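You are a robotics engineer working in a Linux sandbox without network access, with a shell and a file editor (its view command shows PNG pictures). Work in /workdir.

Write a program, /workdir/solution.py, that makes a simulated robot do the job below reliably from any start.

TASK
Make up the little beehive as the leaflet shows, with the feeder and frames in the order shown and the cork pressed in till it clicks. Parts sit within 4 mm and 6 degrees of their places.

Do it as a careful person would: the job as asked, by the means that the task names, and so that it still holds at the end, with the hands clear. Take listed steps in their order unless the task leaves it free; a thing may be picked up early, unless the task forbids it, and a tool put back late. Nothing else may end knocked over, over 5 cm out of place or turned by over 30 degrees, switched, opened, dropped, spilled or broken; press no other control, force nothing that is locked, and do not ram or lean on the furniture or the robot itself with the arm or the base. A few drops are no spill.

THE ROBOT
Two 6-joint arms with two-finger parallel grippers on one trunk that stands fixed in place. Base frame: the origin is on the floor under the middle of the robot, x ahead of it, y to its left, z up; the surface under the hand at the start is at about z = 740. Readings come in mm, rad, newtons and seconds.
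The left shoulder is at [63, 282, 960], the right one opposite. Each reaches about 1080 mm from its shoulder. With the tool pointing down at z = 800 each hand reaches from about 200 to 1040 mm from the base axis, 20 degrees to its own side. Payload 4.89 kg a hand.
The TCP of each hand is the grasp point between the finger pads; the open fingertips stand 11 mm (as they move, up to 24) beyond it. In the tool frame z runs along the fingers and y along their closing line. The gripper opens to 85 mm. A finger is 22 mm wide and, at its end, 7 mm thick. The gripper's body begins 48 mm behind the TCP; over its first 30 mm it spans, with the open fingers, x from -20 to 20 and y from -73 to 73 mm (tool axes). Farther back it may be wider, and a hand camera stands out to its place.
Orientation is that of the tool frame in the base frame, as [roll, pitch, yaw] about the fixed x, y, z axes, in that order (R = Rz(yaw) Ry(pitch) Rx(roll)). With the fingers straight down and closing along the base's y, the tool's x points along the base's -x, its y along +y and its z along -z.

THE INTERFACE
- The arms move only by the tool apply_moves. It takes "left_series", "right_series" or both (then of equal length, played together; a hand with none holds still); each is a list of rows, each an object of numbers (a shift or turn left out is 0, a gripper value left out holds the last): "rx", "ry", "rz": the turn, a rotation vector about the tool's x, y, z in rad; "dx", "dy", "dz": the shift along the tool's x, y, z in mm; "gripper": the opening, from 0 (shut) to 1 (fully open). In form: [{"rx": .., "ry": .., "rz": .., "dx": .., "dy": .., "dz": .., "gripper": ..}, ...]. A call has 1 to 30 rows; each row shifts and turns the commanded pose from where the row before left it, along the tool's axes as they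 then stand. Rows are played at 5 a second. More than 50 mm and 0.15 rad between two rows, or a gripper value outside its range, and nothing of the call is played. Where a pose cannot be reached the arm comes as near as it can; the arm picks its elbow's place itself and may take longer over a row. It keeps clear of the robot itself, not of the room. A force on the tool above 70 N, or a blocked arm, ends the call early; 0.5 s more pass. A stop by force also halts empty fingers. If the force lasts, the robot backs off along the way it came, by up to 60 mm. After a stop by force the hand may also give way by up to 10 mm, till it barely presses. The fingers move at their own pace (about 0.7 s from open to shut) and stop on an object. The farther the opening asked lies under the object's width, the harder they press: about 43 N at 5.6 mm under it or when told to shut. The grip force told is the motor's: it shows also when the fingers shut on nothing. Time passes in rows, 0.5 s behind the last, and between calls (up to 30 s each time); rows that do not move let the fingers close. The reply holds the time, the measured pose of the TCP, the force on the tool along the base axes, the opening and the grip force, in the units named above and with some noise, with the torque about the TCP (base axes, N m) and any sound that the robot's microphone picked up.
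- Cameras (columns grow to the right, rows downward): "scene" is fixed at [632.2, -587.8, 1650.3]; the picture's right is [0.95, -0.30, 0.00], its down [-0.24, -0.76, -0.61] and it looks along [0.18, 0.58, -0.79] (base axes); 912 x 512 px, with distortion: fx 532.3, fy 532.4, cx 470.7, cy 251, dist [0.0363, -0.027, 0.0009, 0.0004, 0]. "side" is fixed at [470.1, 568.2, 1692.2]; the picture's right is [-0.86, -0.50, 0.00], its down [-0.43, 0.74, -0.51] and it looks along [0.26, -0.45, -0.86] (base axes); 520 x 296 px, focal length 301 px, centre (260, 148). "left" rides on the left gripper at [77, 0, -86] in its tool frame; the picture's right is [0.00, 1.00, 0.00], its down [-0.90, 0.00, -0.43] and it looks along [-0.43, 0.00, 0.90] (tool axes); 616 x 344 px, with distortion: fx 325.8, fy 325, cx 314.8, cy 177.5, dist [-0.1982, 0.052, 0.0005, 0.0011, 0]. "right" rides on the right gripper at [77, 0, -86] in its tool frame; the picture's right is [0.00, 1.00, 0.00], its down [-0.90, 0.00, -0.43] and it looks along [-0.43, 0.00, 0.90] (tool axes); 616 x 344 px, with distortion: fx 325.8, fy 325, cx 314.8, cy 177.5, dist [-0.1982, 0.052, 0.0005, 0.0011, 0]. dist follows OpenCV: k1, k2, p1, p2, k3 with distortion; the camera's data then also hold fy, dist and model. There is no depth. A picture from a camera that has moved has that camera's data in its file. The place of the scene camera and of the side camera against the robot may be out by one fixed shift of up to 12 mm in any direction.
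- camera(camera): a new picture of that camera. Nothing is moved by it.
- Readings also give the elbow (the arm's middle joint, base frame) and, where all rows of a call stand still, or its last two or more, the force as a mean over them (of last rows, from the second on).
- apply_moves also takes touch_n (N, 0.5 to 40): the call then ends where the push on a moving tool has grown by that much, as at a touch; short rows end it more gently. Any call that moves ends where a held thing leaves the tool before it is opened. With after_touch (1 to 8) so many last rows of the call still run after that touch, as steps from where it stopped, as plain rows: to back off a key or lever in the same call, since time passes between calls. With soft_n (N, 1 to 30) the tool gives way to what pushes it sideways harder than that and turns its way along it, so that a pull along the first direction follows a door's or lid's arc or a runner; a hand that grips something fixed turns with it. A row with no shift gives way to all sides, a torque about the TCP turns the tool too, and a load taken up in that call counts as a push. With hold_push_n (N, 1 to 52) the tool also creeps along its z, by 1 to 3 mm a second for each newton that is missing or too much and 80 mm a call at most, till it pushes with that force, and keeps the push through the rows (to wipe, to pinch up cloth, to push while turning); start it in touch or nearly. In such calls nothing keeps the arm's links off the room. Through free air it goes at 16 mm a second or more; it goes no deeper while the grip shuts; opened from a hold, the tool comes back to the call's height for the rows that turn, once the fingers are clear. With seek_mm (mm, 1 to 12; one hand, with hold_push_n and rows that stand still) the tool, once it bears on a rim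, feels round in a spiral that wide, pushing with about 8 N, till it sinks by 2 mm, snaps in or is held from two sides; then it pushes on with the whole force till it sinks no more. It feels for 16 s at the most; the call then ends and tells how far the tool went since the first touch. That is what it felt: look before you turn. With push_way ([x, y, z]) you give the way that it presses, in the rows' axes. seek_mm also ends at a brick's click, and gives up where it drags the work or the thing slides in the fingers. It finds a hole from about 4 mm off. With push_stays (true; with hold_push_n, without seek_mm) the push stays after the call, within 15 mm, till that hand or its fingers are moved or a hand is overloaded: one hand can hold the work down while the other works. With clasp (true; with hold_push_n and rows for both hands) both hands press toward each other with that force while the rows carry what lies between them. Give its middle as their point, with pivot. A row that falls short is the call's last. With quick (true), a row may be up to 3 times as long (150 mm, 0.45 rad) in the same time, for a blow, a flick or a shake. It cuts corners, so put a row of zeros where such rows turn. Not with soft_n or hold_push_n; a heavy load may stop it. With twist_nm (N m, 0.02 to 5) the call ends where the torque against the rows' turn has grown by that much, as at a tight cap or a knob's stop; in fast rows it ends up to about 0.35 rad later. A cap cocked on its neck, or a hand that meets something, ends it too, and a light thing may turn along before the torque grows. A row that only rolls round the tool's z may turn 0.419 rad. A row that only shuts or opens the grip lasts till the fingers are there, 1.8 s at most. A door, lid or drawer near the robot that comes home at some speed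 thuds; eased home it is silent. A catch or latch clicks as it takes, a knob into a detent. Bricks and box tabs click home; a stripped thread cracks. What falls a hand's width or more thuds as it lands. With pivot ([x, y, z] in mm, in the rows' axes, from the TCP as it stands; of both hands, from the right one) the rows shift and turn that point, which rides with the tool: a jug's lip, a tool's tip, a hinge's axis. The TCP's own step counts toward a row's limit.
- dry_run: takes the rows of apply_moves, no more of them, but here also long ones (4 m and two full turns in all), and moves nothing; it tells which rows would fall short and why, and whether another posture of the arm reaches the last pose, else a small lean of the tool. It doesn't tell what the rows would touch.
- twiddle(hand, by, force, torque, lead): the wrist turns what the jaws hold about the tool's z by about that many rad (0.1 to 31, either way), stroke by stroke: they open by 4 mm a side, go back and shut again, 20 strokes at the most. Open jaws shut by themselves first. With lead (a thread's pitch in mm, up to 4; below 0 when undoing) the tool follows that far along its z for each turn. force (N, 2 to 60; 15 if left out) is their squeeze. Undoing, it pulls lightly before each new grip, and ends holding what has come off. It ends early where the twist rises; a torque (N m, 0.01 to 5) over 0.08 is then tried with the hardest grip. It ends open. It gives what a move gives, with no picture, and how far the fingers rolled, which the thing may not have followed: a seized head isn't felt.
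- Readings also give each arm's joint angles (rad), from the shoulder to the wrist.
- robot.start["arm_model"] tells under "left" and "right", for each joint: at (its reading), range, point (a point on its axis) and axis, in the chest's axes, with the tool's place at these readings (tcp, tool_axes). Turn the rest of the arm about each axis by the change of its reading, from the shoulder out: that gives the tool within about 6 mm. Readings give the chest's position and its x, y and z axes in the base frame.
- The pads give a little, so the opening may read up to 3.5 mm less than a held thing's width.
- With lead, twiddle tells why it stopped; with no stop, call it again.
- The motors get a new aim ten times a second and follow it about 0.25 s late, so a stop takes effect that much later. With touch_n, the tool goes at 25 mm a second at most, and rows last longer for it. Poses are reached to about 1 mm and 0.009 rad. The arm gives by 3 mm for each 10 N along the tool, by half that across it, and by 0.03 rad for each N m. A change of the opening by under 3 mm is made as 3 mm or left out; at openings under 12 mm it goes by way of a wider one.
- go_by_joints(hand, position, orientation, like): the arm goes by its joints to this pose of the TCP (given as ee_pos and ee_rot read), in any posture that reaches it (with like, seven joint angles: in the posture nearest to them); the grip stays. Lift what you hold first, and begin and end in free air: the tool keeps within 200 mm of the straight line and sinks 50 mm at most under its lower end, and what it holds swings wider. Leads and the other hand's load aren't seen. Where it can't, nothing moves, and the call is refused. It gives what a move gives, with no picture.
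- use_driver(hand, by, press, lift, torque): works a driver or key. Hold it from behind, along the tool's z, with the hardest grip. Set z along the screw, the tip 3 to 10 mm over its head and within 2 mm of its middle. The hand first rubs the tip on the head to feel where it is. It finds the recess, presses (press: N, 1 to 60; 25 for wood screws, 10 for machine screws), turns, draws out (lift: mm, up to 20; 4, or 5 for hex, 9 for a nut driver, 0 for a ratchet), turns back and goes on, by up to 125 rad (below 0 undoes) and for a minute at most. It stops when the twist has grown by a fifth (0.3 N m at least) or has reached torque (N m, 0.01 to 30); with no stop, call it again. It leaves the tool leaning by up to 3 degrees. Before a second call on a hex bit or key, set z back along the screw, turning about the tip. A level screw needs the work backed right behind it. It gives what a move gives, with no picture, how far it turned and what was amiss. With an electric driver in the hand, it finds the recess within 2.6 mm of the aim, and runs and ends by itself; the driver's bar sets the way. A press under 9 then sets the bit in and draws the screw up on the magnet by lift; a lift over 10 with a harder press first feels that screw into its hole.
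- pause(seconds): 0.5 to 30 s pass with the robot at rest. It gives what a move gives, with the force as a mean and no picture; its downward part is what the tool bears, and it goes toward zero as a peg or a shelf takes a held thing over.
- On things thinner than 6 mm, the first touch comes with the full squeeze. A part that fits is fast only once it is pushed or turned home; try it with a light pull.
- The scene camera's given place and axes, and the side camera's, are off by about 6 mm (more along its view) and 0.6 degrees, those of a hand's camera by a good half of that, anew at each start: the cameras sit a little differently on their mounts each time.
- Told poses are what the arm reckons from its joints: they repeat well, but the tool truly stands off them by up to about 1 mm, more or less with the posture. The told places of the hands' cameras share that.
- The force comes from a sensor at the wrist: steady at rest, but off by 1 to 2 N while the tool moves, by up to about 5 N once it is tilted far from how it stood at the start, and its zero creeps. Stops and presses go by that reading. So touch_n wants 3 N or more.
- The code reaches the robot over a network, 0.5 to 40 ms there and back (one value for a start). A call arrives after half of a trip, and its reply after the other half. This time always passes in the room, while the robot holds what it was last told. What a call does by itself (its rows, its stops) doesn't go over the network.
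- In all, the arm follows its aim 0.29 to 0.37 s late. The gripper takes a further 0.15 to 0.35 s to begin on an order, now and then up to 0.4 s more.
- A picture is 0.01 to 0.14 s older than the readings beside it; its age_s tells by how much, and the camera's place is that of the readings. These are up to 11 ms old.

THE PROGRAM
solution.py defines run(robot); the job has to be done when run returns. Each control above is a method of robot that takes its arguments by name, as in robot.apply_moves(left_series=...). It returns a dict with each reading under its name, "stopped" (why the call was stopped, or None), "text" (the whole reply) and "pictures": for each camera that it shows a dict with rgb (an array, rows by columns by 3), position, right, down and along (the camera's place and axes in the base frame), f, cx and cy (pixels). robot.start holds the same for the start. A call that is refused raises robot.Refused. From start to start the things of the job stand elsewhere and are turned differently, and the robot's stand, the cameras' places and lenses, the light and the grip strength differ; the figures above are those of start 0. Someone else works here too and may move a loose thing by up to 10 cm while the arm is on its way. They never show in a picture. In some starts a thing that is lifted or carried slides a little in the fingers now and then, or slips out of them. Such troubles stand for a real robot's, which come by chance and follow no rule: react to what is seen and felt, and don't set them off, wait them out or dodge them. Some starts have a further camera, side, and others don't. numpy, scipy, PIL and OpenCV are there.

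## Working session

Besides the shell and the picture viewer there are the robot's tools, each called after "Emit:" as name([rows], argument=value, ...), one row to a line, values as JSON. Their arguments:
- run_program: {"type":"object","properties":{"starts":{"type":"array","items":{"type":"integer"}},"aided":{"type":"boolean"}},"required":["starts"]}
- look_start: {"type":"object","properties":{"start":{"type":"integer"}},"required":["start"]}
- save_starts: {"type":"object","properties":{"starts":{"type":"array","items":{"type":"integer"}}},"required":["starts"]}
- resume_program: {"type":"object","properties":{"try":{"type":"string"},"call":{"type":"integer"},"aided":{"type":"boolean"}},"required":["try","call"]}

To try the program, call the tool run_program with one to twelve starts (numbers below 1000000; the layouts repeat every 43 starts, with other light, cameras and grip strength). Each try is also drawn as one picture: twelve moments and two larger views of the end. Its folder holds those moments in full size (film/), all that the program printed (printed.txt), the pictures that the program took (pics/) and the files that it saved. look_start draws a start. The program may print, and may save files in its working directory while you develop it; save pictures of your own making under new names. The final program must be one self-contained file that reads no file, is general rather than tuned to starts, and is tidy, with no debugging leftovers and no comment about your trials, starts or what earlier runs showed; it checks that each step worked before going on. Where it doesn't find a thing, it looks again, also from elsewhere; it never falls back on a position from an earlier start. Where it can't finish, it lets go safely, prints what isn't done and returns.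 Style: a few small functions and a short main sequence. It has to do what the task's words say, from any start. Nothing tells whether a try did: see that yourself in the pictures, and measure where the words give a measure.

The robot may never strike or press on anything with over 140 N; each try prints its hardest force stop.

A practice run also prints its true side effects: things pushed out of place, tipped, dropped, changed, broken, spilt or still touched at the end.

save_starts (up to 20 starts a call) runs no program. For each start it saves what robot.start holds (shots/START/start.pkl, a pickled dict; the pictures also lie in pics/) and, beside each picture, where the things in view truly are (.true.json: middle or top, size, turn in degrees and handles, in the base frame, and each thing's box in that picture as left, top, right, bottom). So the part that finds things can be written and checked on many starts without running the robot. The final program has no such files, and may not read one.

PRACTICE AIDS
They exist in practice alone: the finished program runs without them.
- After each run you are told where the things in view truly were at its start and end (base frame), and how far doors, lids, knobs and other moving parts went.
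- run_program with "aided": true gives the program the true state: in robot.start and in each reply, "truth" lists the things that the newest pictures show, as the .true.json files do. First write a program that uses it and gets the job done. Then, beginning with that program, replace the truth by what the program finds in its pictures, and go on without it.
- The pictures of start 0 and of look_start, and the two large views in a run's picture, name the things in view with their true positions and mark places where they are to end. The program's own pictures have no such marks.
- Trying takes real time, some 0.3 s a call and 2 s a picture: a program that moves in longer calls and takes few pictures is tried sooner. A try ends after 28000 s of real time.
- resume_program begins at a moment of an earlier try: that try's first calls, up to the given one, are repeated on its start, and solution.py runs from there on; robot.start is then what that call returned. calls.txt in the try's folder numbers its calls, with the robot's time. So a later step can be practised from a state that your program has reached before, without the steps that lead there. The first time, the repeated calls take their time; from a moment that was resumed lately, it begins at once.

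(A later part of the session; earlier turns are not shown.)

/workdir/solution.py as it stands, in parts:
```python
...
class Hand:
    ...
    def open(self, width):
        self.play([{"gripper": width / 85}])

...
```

```bash
cd /workdir && cat src/h_hand.py src/i_bench.py
```

```text
# ---------------------------------------------------------------- the hands

class Stuck(Exception):
    """A step did not work out."""


def check(worked, trouble):
    if not worked:
        raise Stuck(trouble)


class Hand:
    """One arm with its gripper, its camera and the part that it holds."""

    def __init__(self, robot, name):
        self.robot, self.name, self.reply = robot, name, robot.start
        self.lens, self.heard, self.rest = Lens(MOUNT), [], rest_pose(name)
        self.load = self.grasp = None

    @property
    def pose(self):
        return pose(self.reply[f"{self.name}_ee_pos"], *np.degrees(self.reply[f"{self.name}_ee_rot"]))

    @property
    def opening(self):
        return self.reply[f"{self.name}_opening"]

    @property
    def held(self):
        """The grasp as the load now lies in it."""
        return self.grasp.at(self.load.hold)

    def play(self, rows, **options):
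        """Plays the rows. Tells whether they all ran."""
        self.reply = self.robot.apply_moves(**{f"{self.name}_series": rows}, **options)
        self.heard.append(self.reply.get("heard") or "")
        if self.load:
            self.load.pose = self.pose @ inv(self.load.hold)
        return not self.reply["stopped"]

    def reaches(self, rows):
        return "fall short" not in self.robot.dry_run(**{f"{self.name}_series": rows})["text"]

    def move(self, stops, step=32, **options):
        """Moves through the stops; unless it feels its way, only while no row falls short. Tells whether all rows ran."""
        poses = [self.pose, *through(self.name, [self.pose, *stops], step, self.load)]
        rows = [dict(zip(("dx", "dy", "dz", "rx", "ry", "rz"), untwist(inv(A) @ B).tolist()))
                for A, B in zip(poses, poses[1:])] + [{}, {}]
        calls = (rows[first:first + 30] for first in range(0, len(rows), 30))
        return all((options or self.reaches(call)) and self.play(call, **options) for call in calls)

    def off(self, T):
        return norm(self.pose[:3, 3] - T[:3, 3])

    def creep(self, stops, touch=5):
        """Moves slowly through the stops, where nothing is to be touched."""
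        check(self.move(stops, 10, touch_n=touch), "something was in the way")
        check(self.off(stops[-1]) < 6, "the arm fell short")

    def settle(self, T):
        for _ in range(3):
            if self.off(T) > 0.4 or norm(untwist(inv(self.pose) @ T)[3:]) > 0.004:
                self.creep([T])
        check(self.off(T) < 2, "the arm fell short")

    def open(self, width):
        self.play([{"gripper": width / 85}])

    def press(self, force, stops=(), wait=0):
        """Bears down with this force, while it moves through the stops or waits for so many rows."""
        options = {"hold_push_n": force, "push_way": (-self.pose[2, :3]).tolist()}
        return self.move(stops, 4, **options) if stops else self.play([{}] * wait, **options)

    def look(self, past=None):
        """A picture, without this hand's fingers and without the hand that it looks past."""
        view = View(self.robot.camera(camera=self.name)["pictures"][self.name], self.lens, self.pose, self.opening)
        if past:
            view.mask(apply(past.pose, solid) for solid in gripper(round(past.opening)).solids["black"])
        return view

    def travel(self, T, things, above=0):
        """Goes over the things till it is above T. Gives the stops that lead down to T, or None if it has no way."""
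        way = route(self.name, self.pose, T, self.opening, [t for t in things if t is not self.load], self.load, above)
        if way:
            check(self.move(way[0], 24 if self.load else 32), "the arm was stopped on its way")
        return way and [way[0][-1], *way[1]]

    def go(self, T, things):
        down = self.travel(T, things)
        if down and self.off(T) > 3:
            self.creep(down[1:] or [T])
        return bool(down)

    def park(self, things):
        """Goes to the resting place; where no way is known, it first feels its way up, if need be toward its own side."""
        with suppress(Stuck):
            if self.off(self.rest) < 10 or things and self.go(self.rest, things):
                return
        for aside in (0, 0.5, 1):
            if (rise := self.rest[2, 3] - self.pose[2, 3]) > 30:
                stops = climb(self.name, self.pose, rise, 0)[1:]
                self.move([shifted(T, (0, aside * SIDE[self.name] * (T - self.pose)[2, 3], 0)) for T in stops], 10, touch_n=20)
        check(self.pose[2, 3] > self.rest[2, 3] - 60 and self.move([self.rest]), f"the {self.name} hand could not get clear")

    def view(self, target, distance, turn, things):
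        """A picture of the target from about this angle round it, if there is a way to take one."""
        ahead = heading(target - arm_base(self.name))
        for slant, share in product((36, 46, 24), (1, 0.5, 0)):
            T = view_pose(target, distance, ahead + share * turn, slant)
            if room(self.name, T, self.opening, things) > 20 and self.go(T, things):
                return [self.look()]
        return []


# ---------------------------------------------------------------- knowing the table

FOUND, SURE = 0.3, 0.55
FIELD = (340, -700), (1300, 700)
LARGE = "body", "roof", "hive", "holder", "crown board"
SMALL = "leaflet", "honey frame", "brood frame", "feeder", "entrance bar", "cork"
SURVEY = [((560, 380), 0, 6), ((940, 360), 0, 24), ((880, 40), -15, 28), ((600, 40), -20, 8)]


class Hive(Thing):
    """The floor with all that has been built on it. Its parts' seats face the entrance, whichever way round they went in."""

    def __init__(self):
        super().__init__("hive", FLOOR)
        self.seats = {FLOOR: np.eye(4)}

    def add(self, part):
        seat = inv(self.pose) @ part.pose
        self.seats[part.shape] = seat @ pose(rz=180 * (seat[0, 0] < 0))
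        solids = {colour: list(group) for colour, group in self.shape.solids.items()}
        for colour, group in part.shape.solids.items():
            solids.setdefault(colour, []).extend(apply(seat, solid) for solid in group)
        self.shape = Shape(**solids)


def misfit(shape, A, B):
    """How far two poses of a shape lie apart, in mm or, if that is more, in degrees; short axes count less."""
    axes, weights = (2,) if shape is CORK else (0, 1, 2), np.minimum(1, (shape.high - shape.low) / 50)
    return max(norm(apply(A - B, shape.middle)), *(weights[k] * angle(A[:3, k], B[:3, k]) for k in axes))


def enough(thing):
    """The least agreement at which a thing counts as found; where only edges tell, chance gives more."""
    return 0.46 if thing.shaded else FOUND


def refind(thing, views, others, reach=14):
    """Corrects the thing's pose by the views, which are also searched round about. Tells how far it has moved."""
    if sum(len(view.edges(thing, others)) for view in views) < 16:
        return 0
    before, maps = thing.pose, Maps(views, thing.middle - 130 - thing.shape.radius, thing.middle + 130 + thing.shape.radius)
    turns = [0] if thing.shape is CORK else range(-40, 41, 4)
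    guesses = [before, *maps.search(thing.shape, shifted(before, -thing.middle * (1, 1, 0)), turns, 4)]
    score, T = likelier(best_fit(thing, [before], views, others, SNUG, reach), best_fit(thing, guesses, views, others, LEVEL, reach))
    check(score > enough(thing), f"the {thing.name} was not where it had been")
    thing.pose = T
    return misfit(thing.shape, before, T)


def spot(thing, maps, found):
    """The agreement and the pose of the thing's likeliest place on the table, among those already found."""
    shape, views = thing.shape, maps.views
    holders = [other.pose for other in found if other.shape is HOLDER and shape in FRAMES]
    slots = [T @ pose((44 * k, 0, 109)) for T in holders for k in range(-2, 3)]
    held = best_fit(thing, [T for T in slots if gap(shape, T, found) > -4], views, found, LEVEL)
    if held[0] > 0.45:
        return held
    turns = {"cork": [0], "hive": range(0, 360, 4), "leaflet": range(-150, -30, 3)}.get(thing.name, range(0, 180, 4))
    if thing.shaded:  # the grown hive looks much the same from behind
        turns = heading(thing.pose[:3, 0]) + np.arange(-60, 61, 4)
    guesses = maps.search(shape, stances(shape)[0], turns, 4)
    if shape in FRAMES:
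        guesses += [G @ pose(shape.middle) @ pose(rx=turn) @ pose(-shape.middle)
                    for G in maps.search(shape, stances(shape)[1], range(0, 360, 5), 3) for turn in (0, 180)]
    if shape is LEAFLET:
        guesses = [G @ pose((k, 0, 0)) for G in guesses for k in range(-168, 169, 24)]
    guesses += [thing.pose] * (thing.pose is not None)
    return max(held, resting_fit(thing, guesses, views, found), key=lambda fit: fit[0])


class Bench:
    """The two hands, and the things on the table as far as they are known."""

    def __init__(self, robot):
        self.hands, self.hive, self.area, self.surveys = {name: Hand(robot, name) for name in SIDE}, Hive(), None, 0
        self.known, self.handled = False, None
        self.loose = [Thing(step.name, step.shape) for step in STEPS]
        self.fixtures = [self.hive, Thing("holder", HOLDER), Thing("leaflet", LEAFLET)]

    @property
    def things(self):
        return [thing for thing in self.fixtures + self.loose if thing.pose is not None]

    @property
    def clicked(self):
        return any("snap" in sound for hand in self.hands.values() for sound in hand.heard)

    def handle(self, part):
        """Notes the part that is about to be moved; what has been heard so far no longer counts."""
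        self.handled = part
        for hand in self.hands.values():
            hand.heard.clear()

    def others(self, *things):
        return [thing for thing in self.things if thing not in things]

    def partner(self, hand):
        return next(other for other in self.hands.values() if other is not hand)

    def take(self, name):
        """The named hand, with the other one out of its way."""
        self.partner(self.hands[name]).park(self.things)
        return self.hands[name]

    def overview(self):
        """Pictures of the whole table, each time from somewhat other places."""
        views, aside = [], (0, 12, -12)[self.surveys % 3]
        for name, side in SIDE.items():
            self.hands[name].park(self.things)
            hand = self.take(name)
            for (x, y), bearing, slant in SURVEY:
                hand.move([view_pose((x - abs(aside), (y + 3 * aside) * side, TABLE), 520, (bearing + aside) * side, slant)])
                views.append(hand.look())
        self.surveys += 1
        return views

    def circle(self, target, distance, bearings):
        """Pictures of the target along these bearings, each by the hand on that side."""
        views = []
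        for bearing in bearings:
            hand = self.take("left" if target[1] > 0.5 * distance * np.sin(np.radians(bearing)) else "right")
            views += hand.view(target, distance, bearing - heading(target - arm_base(hand.name)), self.things)
        return views

    def inspect(self, part):
        """Looks closely from three sides to tell just how a loose part lies. Gives the agreement and the views."""
        turn = 20 * (self.surveys % 3 - 1)
        views = self.circle(part.middle, 220 + 1.2 * part.shape.radius, (turn - 80, turn, turn + 80))
        score, T = stance_fit(part, views, self.others(part))
        part.pose = T if score > FOUND else part.pose
        return score, views

    def hunt(self, part, guesses, views):
        """Searches round the part's last place for it, however it may lie by now."""
        centre, others, best = np.r_[part.middle[:2], TABLE + 90], self.others(part), (0.4, part.pose)
        views = views + self.circle(centre, 430, np.arange(-125, 126, 50) + 16 * (self.surveys % 3 - 1))
        for _ in range(3):
            space = Space(part.shape, views, others, centre - (300, 300, 96), centre + (300, 300, 180))
            score, T = best_fit(part, guesses + space.search(30), views, others, LOOSE)
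            if score:
                part.pose = T
                score, close = self.inspect(part)
                best, views = likelier(best, (score, part.pose), 0), views + close
            if not score or best[0] > SURE:
                break
        part.pose = best[1]
        check(best[0] > 0.4, f"the {part.name} was not found")

    def unmoved(self, views):
        """The things that the views plainly show where they were."""
        found = []
        for thing in self.others(self.handled):
            score, T = best_fit(thing, [thing.pose], views, self.others(thing), SNUG)
            if score > (0.72 if thing.shape is BAR else SURE):
                thing.pose = T
                found.append(thing)
        return found

    def identify(self, names, views, found):
        """Finds the things of these names that are not yet found. Gives a guess for each part that is in doubt."""
        maps, doubts = Maps(views, *FIELD), {}
        for thing in [t for name in names for t in self.fixtures + self.loose if t.name == name and t not in found]:
            score, T = spot(thing, maps, found)
            if self.area is not None and thing.pose is not None and thing in self.loose and (score < 0.7 or thing is self.handled):
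                doubts[thing] = [T] * (T is not None)
            elif score > enough(thing):
                thing.pose = T
                found.append(thing)
        return doubts

    def calibrate(self, views, things):
        """Learns each camera's error on its mount from the things' edges, and its colour cast from the floor's wood."""
        lenses = [hand.lens for hand in self.hands.values()]
        adjust(things, views, things, (8, 6, 4, 3, 2), lenses)
        for lens in lenses:
            seen = [view.skin(self.hive, [t for t in things if t is not self.hive]) for view in views if view.lens is lens]
            wood = np.vstack([shades[colours == "pine"] for shades, colours in seen])
            if len(wood):
                lens.cast, lens.doubt = lens.cast + np.float32(np.median(tint(wood), 0) - (0.18, 0, -0.32)), 0.02

    def learn(self, views):
        """Finds the things for the first time, and with them learns the cameras and the extent of the table."""
        found = []
        self.identify(LARGE, views, found)
        check(self.hive in found, "the hive's floor was not found")
        self.calibrate(views, found)
        self.identify(SMALL, views, found)
        for name, turn in product(reversed(SIDE), (-70, 70)):
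            views += self.take(name).view(self.hive.middle, 300, turn, found)
        self.calibrate(views, [thing for thing in found if thing.shape is not LEAFLET])
        self.area, self.hive.shaded = work_area(found), True

    def survey(self):
        """Looks the table over, and finds whatever has been moved or has fallen."""
        views = self.overview()
        if self.area is None:
            self.learn(views)
        else:
            for part, guesses in self.identify(LARGE + SMALL, views, self.unmoved(views)).items():
                self.hunt(part, guesses, views)
        missing = [thing.name for thing in self.fixtures + self.loose if thing.pose is None]
        check(not missing, f"not found: {', '.join(missing)}")
        self.known, self.handled = True, None
```

```bash
cd /workdir && cat src/j_job.py src/z_debug.py src/z_drop.py build.py judge.py
```

```text
# ---------------------------------------------------------------- picking and placing

NUDGES = [(0, 0), (1.1, 0), (-1.1, 0), (2.2, 0), (-2.2, 0), (0, 1.5), (0, -1.5)]


def squared(part, tool):
    """The held part's pose if the pads have turned it square with their faces."""
    closing, pads = tool[:3, 1], pose(apply(tool @ PADS, (0, 0, 0)))
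    axis = max((*part.pose[:3, :3].T, *-part.pose[:3, :3].T), key=lambda axis: axis @ closing)
    return pads @ swing(axis, closing) @ inv(pads) @ part.pose


def post(bench, hand, below):
    """Brings the other hand to where it sees the load and the point below it. Tells whether it got there.

    The bar is best seen from the side, and all else across a corner.
    """
    def awkward(bearing):
        turn = np.radians(bearing - heading(hand.load.pose[:3, 0]))
        return abs(np.cos(turn if hand.load.shape is BAR else 2 * turn)) + abs(abs(bearing) - 70) / 80

    partner, busy = bench.partner(hand), np.vstack([Posture(hand.name, hand.pose).links, hand.pose[:3, 3]])
    for distance, bearing in product((480, 580), sorted(np.arange(30, 101, 10) * SIDE[hand.name], key=awkward)):
        T = view_pose((hand.load.middle + below) / 2, distance, bearing, 44)
        links = np.vstack([Posture(partner.name, T).links, T[:3, 3]])
        if room(partner.name, T, 85, bench.things) > 25 and norm(links[:, None] - busy, axis=2).min() > 200:
            partner.open(85)
            if partner.move([T]):
                return True
    return False


def study_load(bench, hand, posted=False):
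    """Measures how the load lies in the fingers: as before, unless it has clearly slid or turned. Gives the views.

    The hand's own camera tells little of a slide along the fingers; the other hand's, if that is posted, does.
    """
    part, others = hand.load, bench.others(hand.load)
    views = [hand.look()] + [bench.partner(hand).look(hand) for _ in range(posted)]
    if hand.grasp.rough:
        other = best_fit(part, [part.pose, hand.pose @ inv(hand.grasp.hold), squared(part, hand.pose)], views, others, ASKEW, 30)
    else:
        other = best_fit(part, [shifted(part.pose, -d * UP) for d in (0, 10) if part.shape is not CORK], views, others, SLID, 30)
    score, T = likelier(best_fit(part, [part.pose], views, others, FIRM, 12), other, 0.06 if posted or hand.grasp.rough else 0.18)
    if score > FOUND:
        part.pose, part.hold = T, inv(T) @ hand.pose
    return views


def approach(bench, hand, job):
    """Brings the hand to the job's part, and measures that twice on the way."""
    part, grasp, others = job.part, job.grasp, job.source.others
    hand.open(job.source.opening(hand.name, grasp)[0])
    down = hand.travel(part.pose @ grasp.hold @ BACK, bench.things, 0.8 * part.shape.radius)
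    check(down, f"there was no way to the {part.name}")
    far = hand.look()
    check(refind(part, [far], others) < 8, f"the {part.name} had been moved")
    hand.creep([*down[1:-1], part.pose @ grasp.hold @ BACK])
    near = hand.look()
    check(refind(part, [near], others, 24) < 6, f"the {part.name} had been moved")
    if angle(part.pose[:3, 2], UP) % 90 > 1:
        part.pose = likelier((FOUND, part.pose), resting_fit(part, [part.pose], [far, near], others), 0)[1]
    hand.settle(part.pose @ grasp.hold @ BACK)
    hand.creep([part.pose @ grasp.hold])


def let_go(hand, width):
    hand.load.hold = hand.load = None
    hand.open(width)
    hand.move([hand.pose @ BACK], 10, touch_n=8)


def grip(bench, hand, job):
    """Takes hold of the job's part and lifts it clear, or else leaves it where it was."""
    part, start, width = job.part, hand.pose, hand.opening
    hand.open(0)
    hand.load, hand.grasp, part.hold = part, copy(job.grasp), inv(part.pose) @ start
    hand.grasp.rough |= not upright(part.pose)
    if abs(hand.opening - job.grasp.width) > 6 or not hand.move([shifted(start, job.source.lift)], 10, touch_n=14):
        if hand.opening > 4:
            hand.move([start], 10, touch_n=8)
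        let_go(hand, width)
        raise Stuck(f"the {part.name} did not come along")
    study_load(bench, hand)


def drag(hand, job):
    """Bears on the job's part with the shut fingertips and slides it over the table."""
    target = job.targets()[0].pose
    check(not hand.move([shifted(hand.pose, -10 * UP)], 2, touch_n=3), f"the {job.part.name} was not felt")
    hand.press(8, [shifted(hand.pose, target[:3, 3] - job.source.pose[:3, 3])])
    hand.move([shifted(hand.pose, 50 * UP)], 10)
    job.part.pose = target


def carry(bench, hand, sites):
    """Takes the load to above the first site that suits its hold, or else the planned one. Gives that site and the stops down."""
    for held, choice in zip((hand.held, hand.grasp), tee(sites)):
        for site in islice((site for site in choice if site.cost(hand.name, held) < np.inf), 12):
            down = hand.travel(shifted(site.pose, site.lift) @ held.hold, bench.things)
            if down:
                return site, down
    raise Stuck(f"there was no way to set the {hand.load.name} down")


def touch_down(hand, T, height, touch=4):
    """Lowers the load from this height over its pose T till it bears on something."""
    with suppress(Stuck):
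        hand.settle(shifted(T, height * UP) @ hand.load.hold)
        hand.move([shifted(T, -7 * UP) @ hand.load.hold], 2, touch_n=touch)
    check(hand.opening > 4, f"the {hand.load.name} slipped out")


def release(bench, hand, site):
    let_go(hand, site.opening(hand.name, hand.held)[0] or hand.grasp.openings[-1])
    bench.partner(hand).park(bench.things)


def set_aside(bench, hand, sites):
    """Sets the load on one of the sites and lets go."""
    part, (site, down) = hand.load, carry(bench, hand, sites)
    study_load(bench, hand, hand.grasp.rough and post(bench, hand, apply(site.pose, part.shape.middle)))
    hand.creep([*down[1:-1], shifted(site.pose, 18 * UP) @ part.hold])
    touch_down(hand, site.pose, 18)
    release(bench, hand, site)
    part.pose = site.pose


def watch(bench, hand, posted):
    """Measures the load and the hive under it, with the other hand's help if that is posted. Tells how far the hive has moved."""
    views = study_load(bench, hand, posted)
    moved = refind(bench.hive, views, bench.others(bench.hive))
    if posted:
        align(bench.hive, hand.load, views, bench.things)
    return moved


def hover(bench, hand, step):
    """Brings the load to just above its place. Gives that site, its pose in the hive and whether the other hand watches."""
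    part, hive = hand.load, bench.hive
    for _ in range(3):
        bench.partner(hand).park(bench.others(part))
        sites = [Site(part.shape, T, bench.others(part)) for T in step.goals(hive)]
        site, down = carry(bench, hand, sorted(sites, key=lambda site: site.cost(hand.name, hand.held)))
        place, posted = inv(hive.pose) @ site.pose, part.shape is not CORK and post(bench, hand, hive.middle)
        if watch(bench, hand, posted) < 12:
            stops = (shifted(hive.pose @ place, lift) @ part.hold for lift in (site.lift, (step.entry + 7) * UP))
            hand.creep([*down[1:-1], *stops])
            return site, place, posted
    raise Stuck("the hive kept moving")


def seat(bench, hand, step):
    """Sets the load into its place in the hive and lets go. The cork's cone needs a push to centre it."""
    part, hive = hand.load, bench.hive
    site, place, posted = hover(bench, hand, step)
    for nudge in NUDGES:
        check(watch(bench, hand, posted) < 12, "the hive moved")
        along = nudge[::-1] if part.shape in FRAMES else nudge
        touch_down(hand, hive.pose @ place @ pose((*along, 0)), step.entry + 4, 14 if part.shape is CORK else 4)
        watch(bench, hand, posted)
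        if np.abs(apply(part.pose - hive.pose @ place, part.shape.corners))[:, 2].max() < 6.5:
            release(bench, hand, site)
            return
        above = hive.pose @ shifted(place, (step.entry + 7) * UP)
        hand.creep([shifted(hand.pose, (step.entry + 4) * UP), above @ part.hold], 14)
        posted = posted or post(bench, hand, hive.middle)
    raise Stuck(f"the {part.name} did not go in")


def press_home(bench, hand, cork):
    """Presses on the cork with the shut fingertips till it has clicked."""
    top = apply(cork.pose, (0, 0, CORK.high[2]))
    T = shifted(hand.pose, top - apply(hand.pose, (0, 0, fingertip(0))))
    check(hand.go(shifted(T, 25 * UP), bench.things), "there was no way to the cork")
    hand.open(0)
    hand.move([shifted(T, -4 * UP)], 3, touch_n=4)
    for force in (20, 36, 52):
        hand.press(force, wait=10)
        if bench.clicked:
            break
    hand.move([shifted(T, 60 * UP)], 10)
    check(bench.clicked, "the cork did not click")


def verify(bench, hand, step, part):
    """Looks from several sides. Tells whether the part sits in its place."""
    hive, others = bench.hive, bench.others(part)
    if part.shape in LIDS:
        views = bench.circle(hive.middle + 20 * UP, 460, (-80, 0, 80))
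    else:
        views = [view for turn in (-45, 45) for view in hand.view(part.middle, 220 + 1.2 * part.shape.radius, turn, bench.things)]
    refind(hive, views, bench.others(hive))
    part.pose = step.nearest(hive, part)
    score, T = likelier(best_fit(part, [part.pose], views, others, SNUG), stance_fit(part, views, others), 0.1)
    check(score > 0.45, f"the {part.name} was not seen in its place")
    part.pose = T
    align(hive, part, views, bench.things)
    return step.holds(hive, part)


def put_down(bench, hand):
    """Sets the load on a spare place, in any stance that its hold allows; failing that, right where it is."""
    part, others = hand.load, bench.others(hand.load)
    hand.grasp, lift = Grasp(part.hold, round(hand.opening), 7, 0, True), headway(part.shape, part.pose, others)
    with suppress(Stuck):
        bench.partner(hand).park(others)
        hand.creep([shifted(hand.pose, 20 * UP if lift is None else lift)], 14)
        sites = (site for stance in stances(part.shape) for site in spare_sites(part.shape, stance, bench.area, others)[:600:5])
        set_aside(bench, hand, sites)
    if hand.load and hand.opening > 4:
        hand.move([shifted(hand.pose, (TABLE - 20 - lowest(part.shape, part.pose)) * UP)], 10, touch_n=4)


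def recover(bench):
    """Puts down what a hand still holds and brings both hands clear."""
    for hand in bench.hands.values():
        if hand.load and hand.opening > 4:
            put_down(bench, hand)
        if hand.load:
            let_go(hand, min(85, hand.opening + 14))
    for hand in bench.hands.values():
        hand.park(bench.things)


# ---------------------------------------------------------------- the job

def finish(bench, hand, step, part):
    """Counts a part that has been put in to the hive, if it sits well."""
    if part.shape is CORK:
        press_home(bench, hand, part)
    if not verify(bench, hand, step, part):
        return False
    bench.loose.remove(part)
    bench.hive.add(part)
    return True


def choose_job(bench, step, parts):
    bulk, scene = Thing("", BULK, bench.hive.pose), (bench.things, bench.loose, bench.area)
    job = (step.shape is BODY and early_job(bulk, *scene)
           or cheapest(next_job(part, step.goals(bench.hive), *scene) for part in parts))
    check(job, f"there was no way to take the {step.name}")
    return job


def carry_out(bench, hand, step, job):
    """Does the job. A lid that sits nearly right is only shifted by its measured miss."""
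    part, miss = job.part, step.miss(bench.hive, job.part)
    correction = inv(part.pose) @ step.nearest(bench.hive, part)
    approach(bench, hand, job)
    if not job.grasp.width:
        drag(hand, job)
    elif job.final and part.shape in LIDS and miss < 6:
        site, part.trued = Site(part.shape, part.pose @ correction, job.source.others), True
        grip(bench, hand, job)
        set_aside(bench, hand, [site])
    else:
        grip(bench, hand, job)
        seat(bench, hand, step) if job.final else set_aside(bench, hand, job.targets())
    check(job.final or bench.inspect(part)[0] > SURE, f"the {part.name} did not stay as it was put")


def advance(bench, step):
    """Moves one part toward the step. Tells whether the step is then done."""
    parts = [part for part in bench.loose if part.shape is step.shape]
    for part in parts:
        if step.holds(bench.hive, part):
            bench.handled = part
            return finish(bench, bench.take(min(SIDE, key=lambda name: norm(part.middle - arm_base(name)))), step, part)
    job = choose_job(bench, step, parts)
    hand, part = bench.take(job.hand), job.part
    bench.handle(part)
    part.failed.append((job.hand, job.grasp))
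    carry_out(bench, hand, step, job)
    part.failed.pop()
    return job.final and finish(bench, hand, step, part)


def do_step(bench, step):
    """Works at the step till it is done, and looks the table over anew after each trouble."""
    trouble = "too many tries"
    for _ in range(16):
        try:
            if not bench.known:
                bench.survey()
            if advance(bench, step):
                return
        except Stuck as stuck:
            trouble, bench.known = stuck, False
            recover(bench)
    raise Stuck(trouble)


def run(robot):
    bench, left = Bench(robot), list(STEPS)
    try:
        while left:
            do_step(bench, left[0])
            del left[0]
    except (Stuck, robot.Refused) as trouble:
        print(f"Not done: {', '.join(step.name for step in left)} ({trouble}).")
    with suppress(Stuck):
        recover(bench)


# ================================================================ DEBUG TAIL
import pickle, time, traceback
_L = open("log.txt", "w", buffering=1); _S = {"n": 0, "calls": 0, "truth": None, "t": 0, "views": [], "seen": {}, "t0": time.time()}
np.set_printoptions(suppress=True, linewidth=200)
def log(*a): print(f"[{_S['calls']} {_S['t']:.0f}s {time.time()-_S['t0']:.0f}r]", *a, file=_L)
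def tw(T):
    x = untwist(T); return np.r_[x[:3], np.degrees(x[3:])].round(1)
_NAMES = {FLOOR: 'hive floor', BODY: 'hive body', CROWN: 'crown board', ROOF: 'hive roof', BAR: 'entrance bar', CORK: 'cork stopper', HONEY: 'honey frame', BROOD: 'brood frame', FEEDER: 'frame feeder', HOLDER: 'frame holder', LEAFLET: 'leaflet'}
_C = {FLOOR: (0, -16.75, 26), BODY: (0, 0, 57.5), CROWN: (0, 0, 11.5), ROOF: (0, 0, 42), BAR: (0, 0, 8), CORK: (0, 0, 13.3), HONEY: (0, 0, -48.5), BROOD: (0, 0, -48.5), FEEDER: (0, 0, -47.5), HOLDER: (0, 0, 53.5), LEAFLET: (0, 96, 132)}
def terr(th, T=None):
    T = th.pose if T is None else T
    if T is None: return "none"
    sh = th.shape if th.shape in _C else FLOOR; c = apply(T, _C[sh])
    ts = [t for t in _S["truth"] or [] if _NAMES[sh] in t["name"] and "centre" in t]
    if not ts: return f"at{c.round()} y{heading(T[:3,0]):.0f} t{angle(T[:3,2],UP):.0f}"
    t = min(ts, key=lambda t: norm(c - t["centre"]))
    return f"err{(c - t['centre']).round(1)} y{(heading(T[:3,0]) - t['yaw'] + 90) % 180 - 90:.1f} t{angle(T[:3,2],UP):.1f}/{t['tilt']}"
class _Robot:
    def __init__(s, r): s.r = r; s.start = r.start; s.Refused = r.Refused
    def __getattr__(s, k):
        def f(**kw):
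            r = getattr(s.r, k)(**kw); _S["calls"] += 1; _S["t"] = r.get("t", _S["t"])
            if k == "camera":
                _S["truth"] = [t for t in _S["truth"] or [] if (_S.get("lastk") == "camera" or _S.get("keep", False))] + (r.get("truth") or [])
            elif k == "dry_run":
                if "fall short" in r["text"]: log("  DRY", r["text"][:200])
                return r
            else:
                h = "left" if "left_series" in kw else "right"
                if r["stopped"] or r.get("heard"): log("  stop" if r["stopped"] else "  ", h, (r["stopped"] or "").replace("the force on the tool changed by as much as was asked; the commanded pose now lies on the row's line, as far along as the tool got", "touch").replace("stopped in ", "").replace(f"({h} hand)", "")[:150], "HEARD " + str(r["heard"]) if r.get("heard") else "", r[h + "_ee_pos"], r[h + "_ft_force"], r[h + "_opening"])
            _S["lastk"] = k
            for n in {t["name"] for t in r.get("truth") or []}:
                ts = [t for t in r["truth"] if t["name"] == n]
                if len(ts) == (2 if n[:5] in ("honey", "brood") else 1): _S["seen"][n] = ts
            return r
        return f
_vinit = View.__init__
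def _vi(s, picture, lens, tool, opening):
    _vinit(s, picture, lens, tool, opening); s.n = _S["n"]; _S["n"] += 1
    b = _S["bench"]
    _S["views"].append(dict(n=s.n, call=_S["calls"], pic={**picture, "rgb": cv2.imencode(".jpg", picture["rgb"], [1, 96])[1]}, hand=[h for h in SIDE if b.hands[h].lens is lens][0], tool=tool, opening=opening, truth=_S["truth"],
        lens=(lens.mount, lens.cast, lens.doubt), things=[(t.name, t.pose, t.hold) for t in b.things], built=list(_S.setdefault("built", []))))
View.__init__ = _vi
def _wrap(owner, name, after=None, before=None):
    f = getattr(owner, name) if owner else globals()[name]
    def g(*a, **k):
        if before: before(*a, **k)
        r = f(*a, **k)
        try: after and after(r, *a, **k)
        except Exception as e: log('hook', name, e)
        return r
    setattr(owner, name, g) if owner else globals().__setitem__(name, g)
_wrap(Bench, "__init__", lambda r, b, robot: _S.__setitem__("bench", b))
_wrap(Hive, "add", lambda r, h, p: (_S["built"].append((p.name, h.seats[p.shape])), log("ADDED", p.name, tw(h.seats[p.shape]))))
for _n in ("best_fit", "resting_fit", "stance_fit"): _wrap(None, _n, lambda r, th, *a, **k: _S.__setitem__("score", r[0]))
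_wrap(None, "spot", lambda r, th, *a: log(" spot", th.name, round(r[0], 2), terr(th, r[1]) if r[1] is not None else None))
_wrap(Bench, "survey", lambda r, b: (_S.__setitem__("keep", False), log("surveyed", [(t.name, terr(t)) for t in b.things[:2]], [tw(h.lens.mount) for h in b.hands.values()])), lambda b: (_S.update(keep=True, truth=[]), log("SURVEY")))
_wrap(None, "refind", lambda r, th, v, *a: log(" refind", th.name, [x.n for x in v], round(_S["score"], 2), "moved", round(r, 1), terr(th)))
_wrap(None, "study_load", lambda r, b, h, *a: log(" load", [x.n for x in r], round(_S["score"], 2), "d", tw(inv(h.load.hold) @ _S["hold"]), terr(h.load), "w", h.opening), lambda b, h, *a: _S.__setitem__("hold", h.load.hold))
_wrap(None, "approach", None, lambda b, h, j: log("PICK", j.part.name, h.name, "final" if j.final else "aside" if j.grasp.width else "drag", "rough" * j.grasp.rough, "cost", round(j.cost, 1), "lean", round(angle((j.part.pose @ j.grasp.hold)[:3, 2], -UP)), "hold", tw(j.grasp.hold), "lift", j.source.lift.round()))
_wrap(None, "touch_down", lambda r, h, T, *a: log(" down", tw(inv(T) @ h.load.pose)))
_wrap(None, "verify", lambda r, b, h, s, p: log("VERIFY", p.name, r, round(_S["score"], 2), min((tw(inv(g) @ p.pose) for g in s.goals(b.hive)), key=lambda x: abs(x[5])), terr(p)))
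_wrap(None, "align", lambda r, h, p, *a: log(" align", (h.middle - _S["hm"]).round(1), terr(h)), lambda h, *a: _S.__setitem__("hm", h.middle))
_wrap(None, "post", lambda r, b, h, *a: log(" post", r, b.partner(h).pose[:3, 3].round()))
_wrap(Bench, "inspect", lambda r, b, p: log(" inspect", p.name, [v.n for v in r[1]], round(r[0], 2), terr(p), "up", p.pose[2, :3].round(2)))
_wrap(Bench, "hunt", lambda r, b, p, *a: log(" hunted", p.name, p.middle.round(), terr(p)), lambda b, p, *a: log("HUNT", p.name, p.middle.round(), "views from", _S["n"]))
_wrap(None, "carry", lambda r, b, h, *a: log(" site", apply(r[0].pose, r[0].shape.middle).round(), "up", r[0].pose[2, :3].round(1)))
def _stuck(s, m): pickle.dump(_S["views"], open("views.pkl", "wb")); _stuck2(s, m)
def _stuck2(s, m): Exception.__init__(s, m); log("STUCK", m, "score", round(_S.get("score", 0), 2), "in", [f.name for f in traceback.extract_stack()[-9:-2] if f.name not in ("g", "check")][-4:]); _S.setdefault("stucks", []).append(str(m)); assert len(_S["stucks"]) < _S.get("most", 12), "ABORT"
Stuck.__init__ = _stuck
def verdict(rows):
    "rows: (name, x, y, z, yaw); offsets of each part from its place in the floor's frame"
    _, fx, fy, fz, fa = [r for r in rows if "floor" in r[0]][0]; c, s = np.cos(np.radians(fa)), np.sin(np.radians(fa)); out = []
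    places = dict(bar=[(0, -75.5, 772)], body=[(0, 0, 837)], feeder=[(-76, 0, 844)], brood=[(0, 0, 843), (38, 0, 843)], honey=[(-38, 0, 843), (76, 0, 843)], crown=[(0, 0, 906)], cork=[(0, 0, 919)], roof=[(0, 0, 929)])
    for k, P in places.items():
        got = sorted(((x - fx) * c + (y - fy) * s, -(x - fx) * s + (y - fy) * c - 16.75, z, a) for n, x, y, z, a in rows if k in n)
        assert len(got) == len(P), k
        out += [(k, np.linalg.norm(np.subtract(g[:3], p)), 0 if k == "cork" else abs((g[3] - fa + 90) % 180 - 90), g[2] - p[2]) for g, p in zip(got, P)]
    good = all(d <= 4 and a <= 6 and abs(z) < 1.1 for k, d, a, z in out); w = max(out, key=lambda o: o[1])
    return ("GOOD" if good else "BAD") + f" worst {w[0]} {w[1]:.1f} mm, turn {max(o[2] for o in out):.0f}"
_run = run
def run(robot):
    try: _run(_Robot(robot))
    except Exception: log(traceback.format_exc()); print(traceback.format_exc()[-(30 if "ABORT" in traceback.format_exc() else 500):])
    finally:
        pickle.dump(_S["views"], open("views.pkl", "wb")); log("END")
        try: print(verdict([(t["name"], *t["centre"], t["yaw"]) for ts in _S["seen"].values() for t in ts]))
        except Exception: pass
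        print("built", len(_S.get("built", [])), "views", _S["n"], "stucks", len(_S.get("stucks", [])), [s[-22:] for s in _S.get("stucks", [])[:5]])


# injected slip-outs: the first carry of each chosen part ends with the fingers opening
_S["most"] = 45; _rng = np.random.default_rng(); _dropped = []
_move = Hand.move
def _mv(s, stops, step=32, **o):
    if s.load and step == 24 and s.load not in _dropped and s.load.name in _DROP:
        _dropped.append(s.load)
        poses = [s.pose, *through(s.name, [s.pose, *stops], step, s.load)]
        rows = [dict(zip(("dx", "dy", "dz", "rx", "ry", "rz"), untwist(inv(A) @ B).tolist())) for A, B in zip(poses, poses[1:])]
        k = int(_rng.integers(min(2, len(rows) - 1), len(rows))); rows = rows[:k + 1]
        rows[max(0, k - 2)]["gripper"] = min(1, (s.opening + 10) / 85)
        [s.play((rows + [{}] * 2)[i:i + 30]) for i in range(0, len(rows) + 2, 30)]; log("INJECT", s.load.name, k, len(poses), s.load.middle.round())
        s.move([shifted(s.pose, 12 * UP)], 10); s.play([{"gripper": 0}], touch_n=5) if 0 else None
        s.load.hold = s.load = None
        return False
    return _move(s, stops, step, **o)
Hand.move = _mv
_DROP = [s.name for s in STEPS]
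_do = do_step
def do_step(bench, step):
    n = len(_S.get("stucks", [])); _S["most"] = n + 7
    try: _do(bench, step)
    except (Stuck, AssertionError) as e:
        log("GAVE UP", step.name, e); print("gave up", step.name); _S["most"] = 999; recover(bench)
        if step.shape in (BODY, CROWN): raise AssertionError("ABORT")
import sys,glob
fs=sorted(glob.glob('/workdir/src/[a-y]_*.py'))+[f'/workdir/src/z_{a}.py' for a in sys.argv[1:]]
open('/workdir/solution.py','w').write(''.join(open(f).read() for f in fs))
def verdict(rows):
    "rows: (name, x, y, z, yaw); offsets of each part from its place in the floor's frame"
    _, fx, fy, fz, fa = [r for r in rows if "floor" in r[0]][0]; c, s = np.cos(np.radians(fa)), np.sin(np.radians(fa)); out = []
    places = dict(bar=[(0, -75.5, 772)], body=[(0, 0, 837)], feeder=[(-76, 0, 844)], brood=[(0, 0, 843), (38, 0, 843)], honey=[(-38, 0, 843), (76, 0, 843)], crown=[(0, 0, 906)], cork=[(0, 0, 919)], roof=[(0, 0, 929)])
    for k, P in places.items():
        got = sorted(((x - fx) * c + (y - fy) * s, -(x - fx) * s + (y - fy) * c - 16.75, z, a) for n, x, y, z, a in rows if k in n)
        assert len(got) == len(P), k
        out += [(k, np.linalg.norm(np.subtract(g[:3], p)), 0 if k == "cork" else abs((g[3] - fa + 90) % 180 - 90), g[2] - p[2]) for g, p in zip(got, P)]
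    good = all(d <= 4 and a <= 6 and abs(z) < 1.1 for k, d, a, z in out); w = max(out, key=lambda o: o[1])
    return ("GOOD" if good else "BAD") + f" worst {w[0]} {w[1]:.1f} mm, turn {max(o[2] for o in out):.0f}"
#--
if __name__ == "__main__":
    import sys, numpy as np
    for line in sys.stdin:
        if line.strip():
            tag, *items = line.strip().split(";")
            print(tag, verdict([(i.split()[0], *map(float, i.split()[1:])) for i in items]))
```

```bash
cd /workdir && python build.py debug && python -c "import ast;ast.parse(open('solution.py').read())"
```

```text
(no output)
```

Emit:
run_program(starts=[137,140,144,145,148,149], aided=true)

```text
start 137: the program ran to its end; ended at 1778 s after 957 calls; force stops 0; side effects: none; picture: runs/027_start137/film.png
truly, at the start (base frame, mm): hive floor middle [620.0, -50.0, 766.0], turned 16.0 degrees; entrance bar middle [796.0, -48.0, 748.0], turned -94.0 degrees; hive body middle [590.0, 330.0, 797.0], turned 70.0 degrees; frame feeder middle [830.0, 215.0, 801.0], turned -84.0 degrees; honey frame middle [820.0, 302.0, 800.0], turned -84.0 degrees; brood frame middle [816.0, 346.0, 800.0], turned -84.0 degrees; brood frame middle [834.0, 171.0, 800.0], turned -84.0 degrees; honey frame middle [825.0, 259.0, 800.0], turned -84.0 degrees; crown board middle [561.0, -355.0, 751.0], turned -96.0 degrees; hive roof middle [815.0, -382.0, 782.0], turned -87.0 degrees; cork stopper middle [876.0, -177.0, 753.0], turned -111.0 degrees; frame holder middle [825.0, 259.0, 793.0], turned -84.0 degrees
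truly, at the end (base frame, mm): hive floor middle [620.0, -50.0, 766.0], turned 16.0 degrees; entrance bar middle [636.0, -107.0, 772.0], turned 15.0 degrees; hive body middle [616.0, -33.0, 837.0], turned 16.0 degrees; frame feeder middle [543.0, -53.0, 844.0], turned 16.0 degrees; honey frame middle [579.0, -43.0, 843.0], turned 16.0 degrees; brood frame middle [652.0, -23.0, 843.0], turned 16.0 degrees; brood frame middle [616.0, -33.0, 843.0], turned -164.0 degrees; honey frame middle [689.0, -13.0, 843.0], turned -164.0 degrees; crown board middle [618.0, -34.0, 906.0], turned -165.0 degrees; hive roof middle [616.0, -33.0, 929.0], turned -165.0 degrees; cork stopper middle [618.0, -34.0, 919.0], turned -125.0 degrees
GOOD worst crown 2.6 mm, turn 1
built 10 views 228 stucks 4 ['was stopped on its way', 'was stopped on its way', ' not where it had been', 'was stopped on its way']

start 140: the program ran to its end; ended at 1100 s after 576 calls; force stops 0; side effects: none; picture: runs/027_start140/film.png
truly, at the start (base frame, mm): hive floor middle [665.0, -93.0, 766.0], turned -71.0 degrees; entrance bar middle [884.0, -183.0, 748.0], turned -96.0 degrees; hive body middle [646.0, 253.0, 797.0], turned 99.0 degrees; frame feeder middle [884.0, 179.0, 801.0], turned -91.0 degrees; honey frame middle [886.0, 267.0, 800.0], turned -91.0 degrees; brood frame middle [888.0, 311.0, 800.0], turned -91.0 degrees; brood frame middle [883.0, 135.0, 800.0], turned -91.0 degrees; honey frame middle [885.0, 223.0, 800.0], turned -91.0 degrees; crown board middle [619.0, -393.0, 751.0], turned -92.0 degrees; hive roof middle [854.0, -463.0, 782.0], turned 88.0 degrees; cork stopper middle [949.0, 15.0, 753.0], turned 144.0 degrees; frame holder middle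 [885.0, 223.0, 793.0], turned -91.0 degrees
truly, at the end (base frame, mm): hive floor middle [665.0, -93.0, 766.0], turned -71.0 degrees; entrance bar middle [610.0, -113.0, 772.0], turned -71.0 degrees; hive body middle [680.0, -87.0, 837.0], turned -71.0 degrees; frame feeder middle [655.0, -16.0, 844.0], turned -71.0 degrees; honey frame middle [668.0, -50.0, 843.0], turned -71.0 degrees; brood frame middle [680.0, -87.0, 843.0], turned -71.0 degrees; brood frame middle [693.0, -122.0, 843.0], turned -71.0 degrees; honey frame middle [705.0, -158.0, 843.0], turned -71.0 degrees; crown board middle [682.0, -87.0, 906.0], turned 109.0 degrees; hive roof middle [680.0, -88.0, 929.0], turned -71.0 degrees; cork stopper middle [682.0, -87.0, 919.0], turned 128.0 degrees
GOOD worst honey 1.7 mm, turn 0
built 10 views 142 stucks 0 []

start 144: the program ran to its end; ended at 932 s after 508 calls; force stops 0; side effects: none; picture: runs/027_start144/film.png
truly, at the start (base frame, mm): hive floor middle [635.0, 53.0, 766.0], turned -100.0 degrees; entrance bar middle [802.0, 93.0, 748.0], turned -86.0 degrees; hive body middle [558.0, 361.0, 797.0], turned -94.0 degrees; frame feeder middle [776.0, 326.0, 801.0], turned -99.0 degrees; honey frame middle [791.0, 413.0, 800.0], turned -99.0 degrees; brood frame middle [798.0, 456.0, 800.0], turned -99.0 degrees; brood frame middle [769.0, 283.0, 800.0], turned -99.0 degrees; honey frame middle [784.0, 369.0, 800.0], turned -99.0 degrees; crown board middle [566.0, -257.0, 751.0], turned 108.0 degrees; hive roof middle [795.0, -240.0, 782.0], turned -90.0 degrees; cork stopper middle [874.0, 132.0, 753.0], turned 173.0 degrees; frame holder middle [784.0, 369.0, 793.0], turned -99.0 degrees
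truly, at the end (base frame, mm): hive floor middle [635.0, 53.0, 766.0], turned -100.0 degrees; entrance bar middle [577.0, 64.0, 772.0], turned 80.0 degrees; hive body middle [652.0, 49.0, 837.0], turned -100.0 degrees; frame feeder middle [665.0, 124.0, 844.0], turned -100.0 degrees; honey frame middle [638.0, -25.0, 843.0], turned -100.0 degrees; brood frame middle [646.0, 12.0, 843.0], turned -100.0 degrees; brood frame middle [653.0, 49.0, 843.0], turned -100.0 degrees; honey frame middle [659.0, 87.0, 843.0], turned -100.0 degrees; crown board middle [652.0, 48.0, 906.0], turned -101.0 degrees; hive roof middle [651.0, 49.0, 929.0], turned 79.0 degrees; cork stopper middle [652.0, 48.0, 919.0], turned 43.0 degrees
GOOD worst crown 2.2 mm, turn 1
built 10 views 128 stucks 0 []

start 145: the program ran to its end; ended at 956 s after 522 calls; force stops 0; side effects: none; picture: runs/027_start145/film.png
truly, at the start (base frame, mm): hive floor middle [739.0, -3.0, 766.0], turned -86.0 degrees; entrance bar middle [875.0, 22.0, 748.0], turned 90.0 degrees; hive body middle [703.0, 329.0, 797.0], turned -74.0 degrees; frame feeder middle [922.0, -74.0, 787.0], turned 169.0 degrees; honey frame middle [923.0, 365.0, 800.0], turned -90.0 degrees; brood frame middle [923.0, 409.0, 800.0], turned -90.0 degrees; brood frame middle [924.0, 233.0, 800.0], turned -90.0 degrees; honey frame middle [924.0, 321.0, 800.0], turned -90.0 degrees; crown board middle [694.0, -280.0, 751.0], turned -95.0 degrees; hive roof middle [952.0, -330.0, 782.0], turned 3.0 degrees; cork stopper middle [936.0, 91.0, 753.0], turned 5.0 degrees; frame holder middle [924.0, 321.0, 793.0], turned -90.0 degrees
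truly, at the end (base frame, mm): hive floor middle [739.0, -3.0, 766.0], turned -86.0 degrees; entrance bar middle [680.0, -7.0, 772.0], turned 94.0 degrees; hive body middle [755.0, -2.0, 837.0], turned -86.0 degrees; frame feeder middle [750.0, 74.0, 844.0], turned 94.0 degrees; honey frame middle [751.0, 36.0, 843.0], turned -86.0 degrees; brood frame middle [757.0, -40.0, 843.0], turned -86.0 degrees; brood frame middle [755.0, -2.0, 843.0], turned -86.0 degrees; honey frame middle [760.0, -78.0, 843.0], turned -86.0 degrees; crown board middle [756.0, -4.0, 906.0], turned -86.0 degrees; hive roof middle [755.0, -2.0, 929.0], turned 94.0 degrees; cork stopper middle [756.0, -4.0, 919.0], turned -23.0 degrees
GOOD worst crown 2.2 mm, turn 0
built 10 views 136 stucks 0 []

start 148: the program ran to its end; ended at 863 s after 459 calls; force stops 0; side effects: none; picture: runs/027_start148/film.png
truly, at the start (base frame, mm): hive floor middle [728.0, -10.0, 766.0], turned -95.0 degrees; entrance bar middle [901.0, -13.0, 748.0], turned -81.0 degrees; hive body middle [664.0, 272.0, 797.0], turned -92.0 degrees; frame feeder middle [876.0, 310.0, 801.0], turned -94.0 degrees; honey frame middle [882.0, 397.0, 800.0], turned -94.0 degrees; brood frame middle [886.0, 441.0, 800.0], turned -94.0 degrees; brood frame middle [872.0, 266.0, 800.0], turned -94.0 degrees; honey frame middle [879.0, 353.0, 800.0], turned -94.0 degrees; crown board middle [667.0, -377.0, 751.0], turned -73.0 degrees; hive roof middle [911.0, -318.0, 782.0], turned 90.0 degrees; cork stopper middle [673.0, -203.0, 753.0], turned 54.0 degrees
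truly, at the end (base frame, mm): hive floor middle [728.0, -10.0, 766.0], turned -95.0 degrees; entrance bar middle [668.0, -6.0, 772.0], turned 86.0 degrees; hive body middle [744.0, -11.0, 837.0], turned -95.0 degrees; frame feeder middle [751.0, 65.0, 844.0], turned -94.0 degrees; honey frame middle [739.0, -87.0, 843.0], turned -94.0 degrees; brood frame middle [742.0, -49.0, 843.0], turned -95.0 degrees; brood frame middle [745.0, -11.0, 843.0], turned -95.0 degrees; honey frame middle [747.0, 27.0, 843.0], turned -94.0 degrees; crown board middle [745.0, -11.0, 906.0], turned 86.0 degrees; hive roof middle [745.0, -12.0, 929.0], turned -94.0 degrees; cork stopper middle [745.0, -11.0, 919.0], turned -99.0 degrees
GOOD worst bar 1.9 mm, turn 1
built 10 views 121 stucks 0 []

start 149: the program ran to its end; ended at 1159 s after 632 calls; force stops 0; side effects: none; picture: runs/027_start149/film.png
truly, at the start (base frame, mm): hive floor middle [610.0, -158.0, 766.0], turned -90.0 degrees; entrance bar middle [776.0, -88.0, 748.0], turned -78.0 degrees; hive body middle [577.0, 236.0, 797.0], turned -89.0 degrees; frame feeder middle [893.0, -66.0, 787.0], turned 11.0 degrees; honey frame middle [804.0, 226.0, 800.0], turned -106.0 degrees; brood frame middle [817.0, 269.0, 800.0], turned -106.0 degrees; brood frame middle [767.0, 100.0, 800.0], turned -106.0 degrees; honey frame middle [792.0, 184.0, 800.0], turned -106.0 degrees; crown board middle [565.0, -428.0, 751.0], turned -89.0 degrees; hive roof middle [799.0, -463.0, 782.0], turned -92.0 degrees; cork stopper middle [849.0, -216.0, 753.0], turned 149.0 degrees; frame holder middle [792.0, 184.0, 793.0], turned -106.0 degrees
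truly, at the end (base frame, mm): hive floor middle [610.0, -159.0, 766.0], turned -91.0 degrees; entrance bar middle [550.0, -158.0, 772.0], turned -90.0 degrees; hive body middle [626.0, -159.0, 837.0], turned -91.0 degrees; frame feeder middle [628.0, -83.0, 844.0], turned -91.0 degrees; honey frame middle [626.0, -235.0, 843.0], turned -91.0 degrees; brood frame middle [626.0, -197.0, 843.0], turned -91.0 degrees; brood frame middle [626.0, -160.0, 843.0], turned -90.0 degrees; honey frame middle [627.0, -122.0, 843.0], turned -91.0 degrees; crown board middle [627.0, -160.0, 906.0], turned -91.0 degrees; hive roof middle [627.0, -159.0, 929.0], turned 90.0 degrees
GOOD worst bar 1.3 mm, turn 1
built 10 views 165 stucks 2 ['n board had been moved', 'n board had been moved']
```

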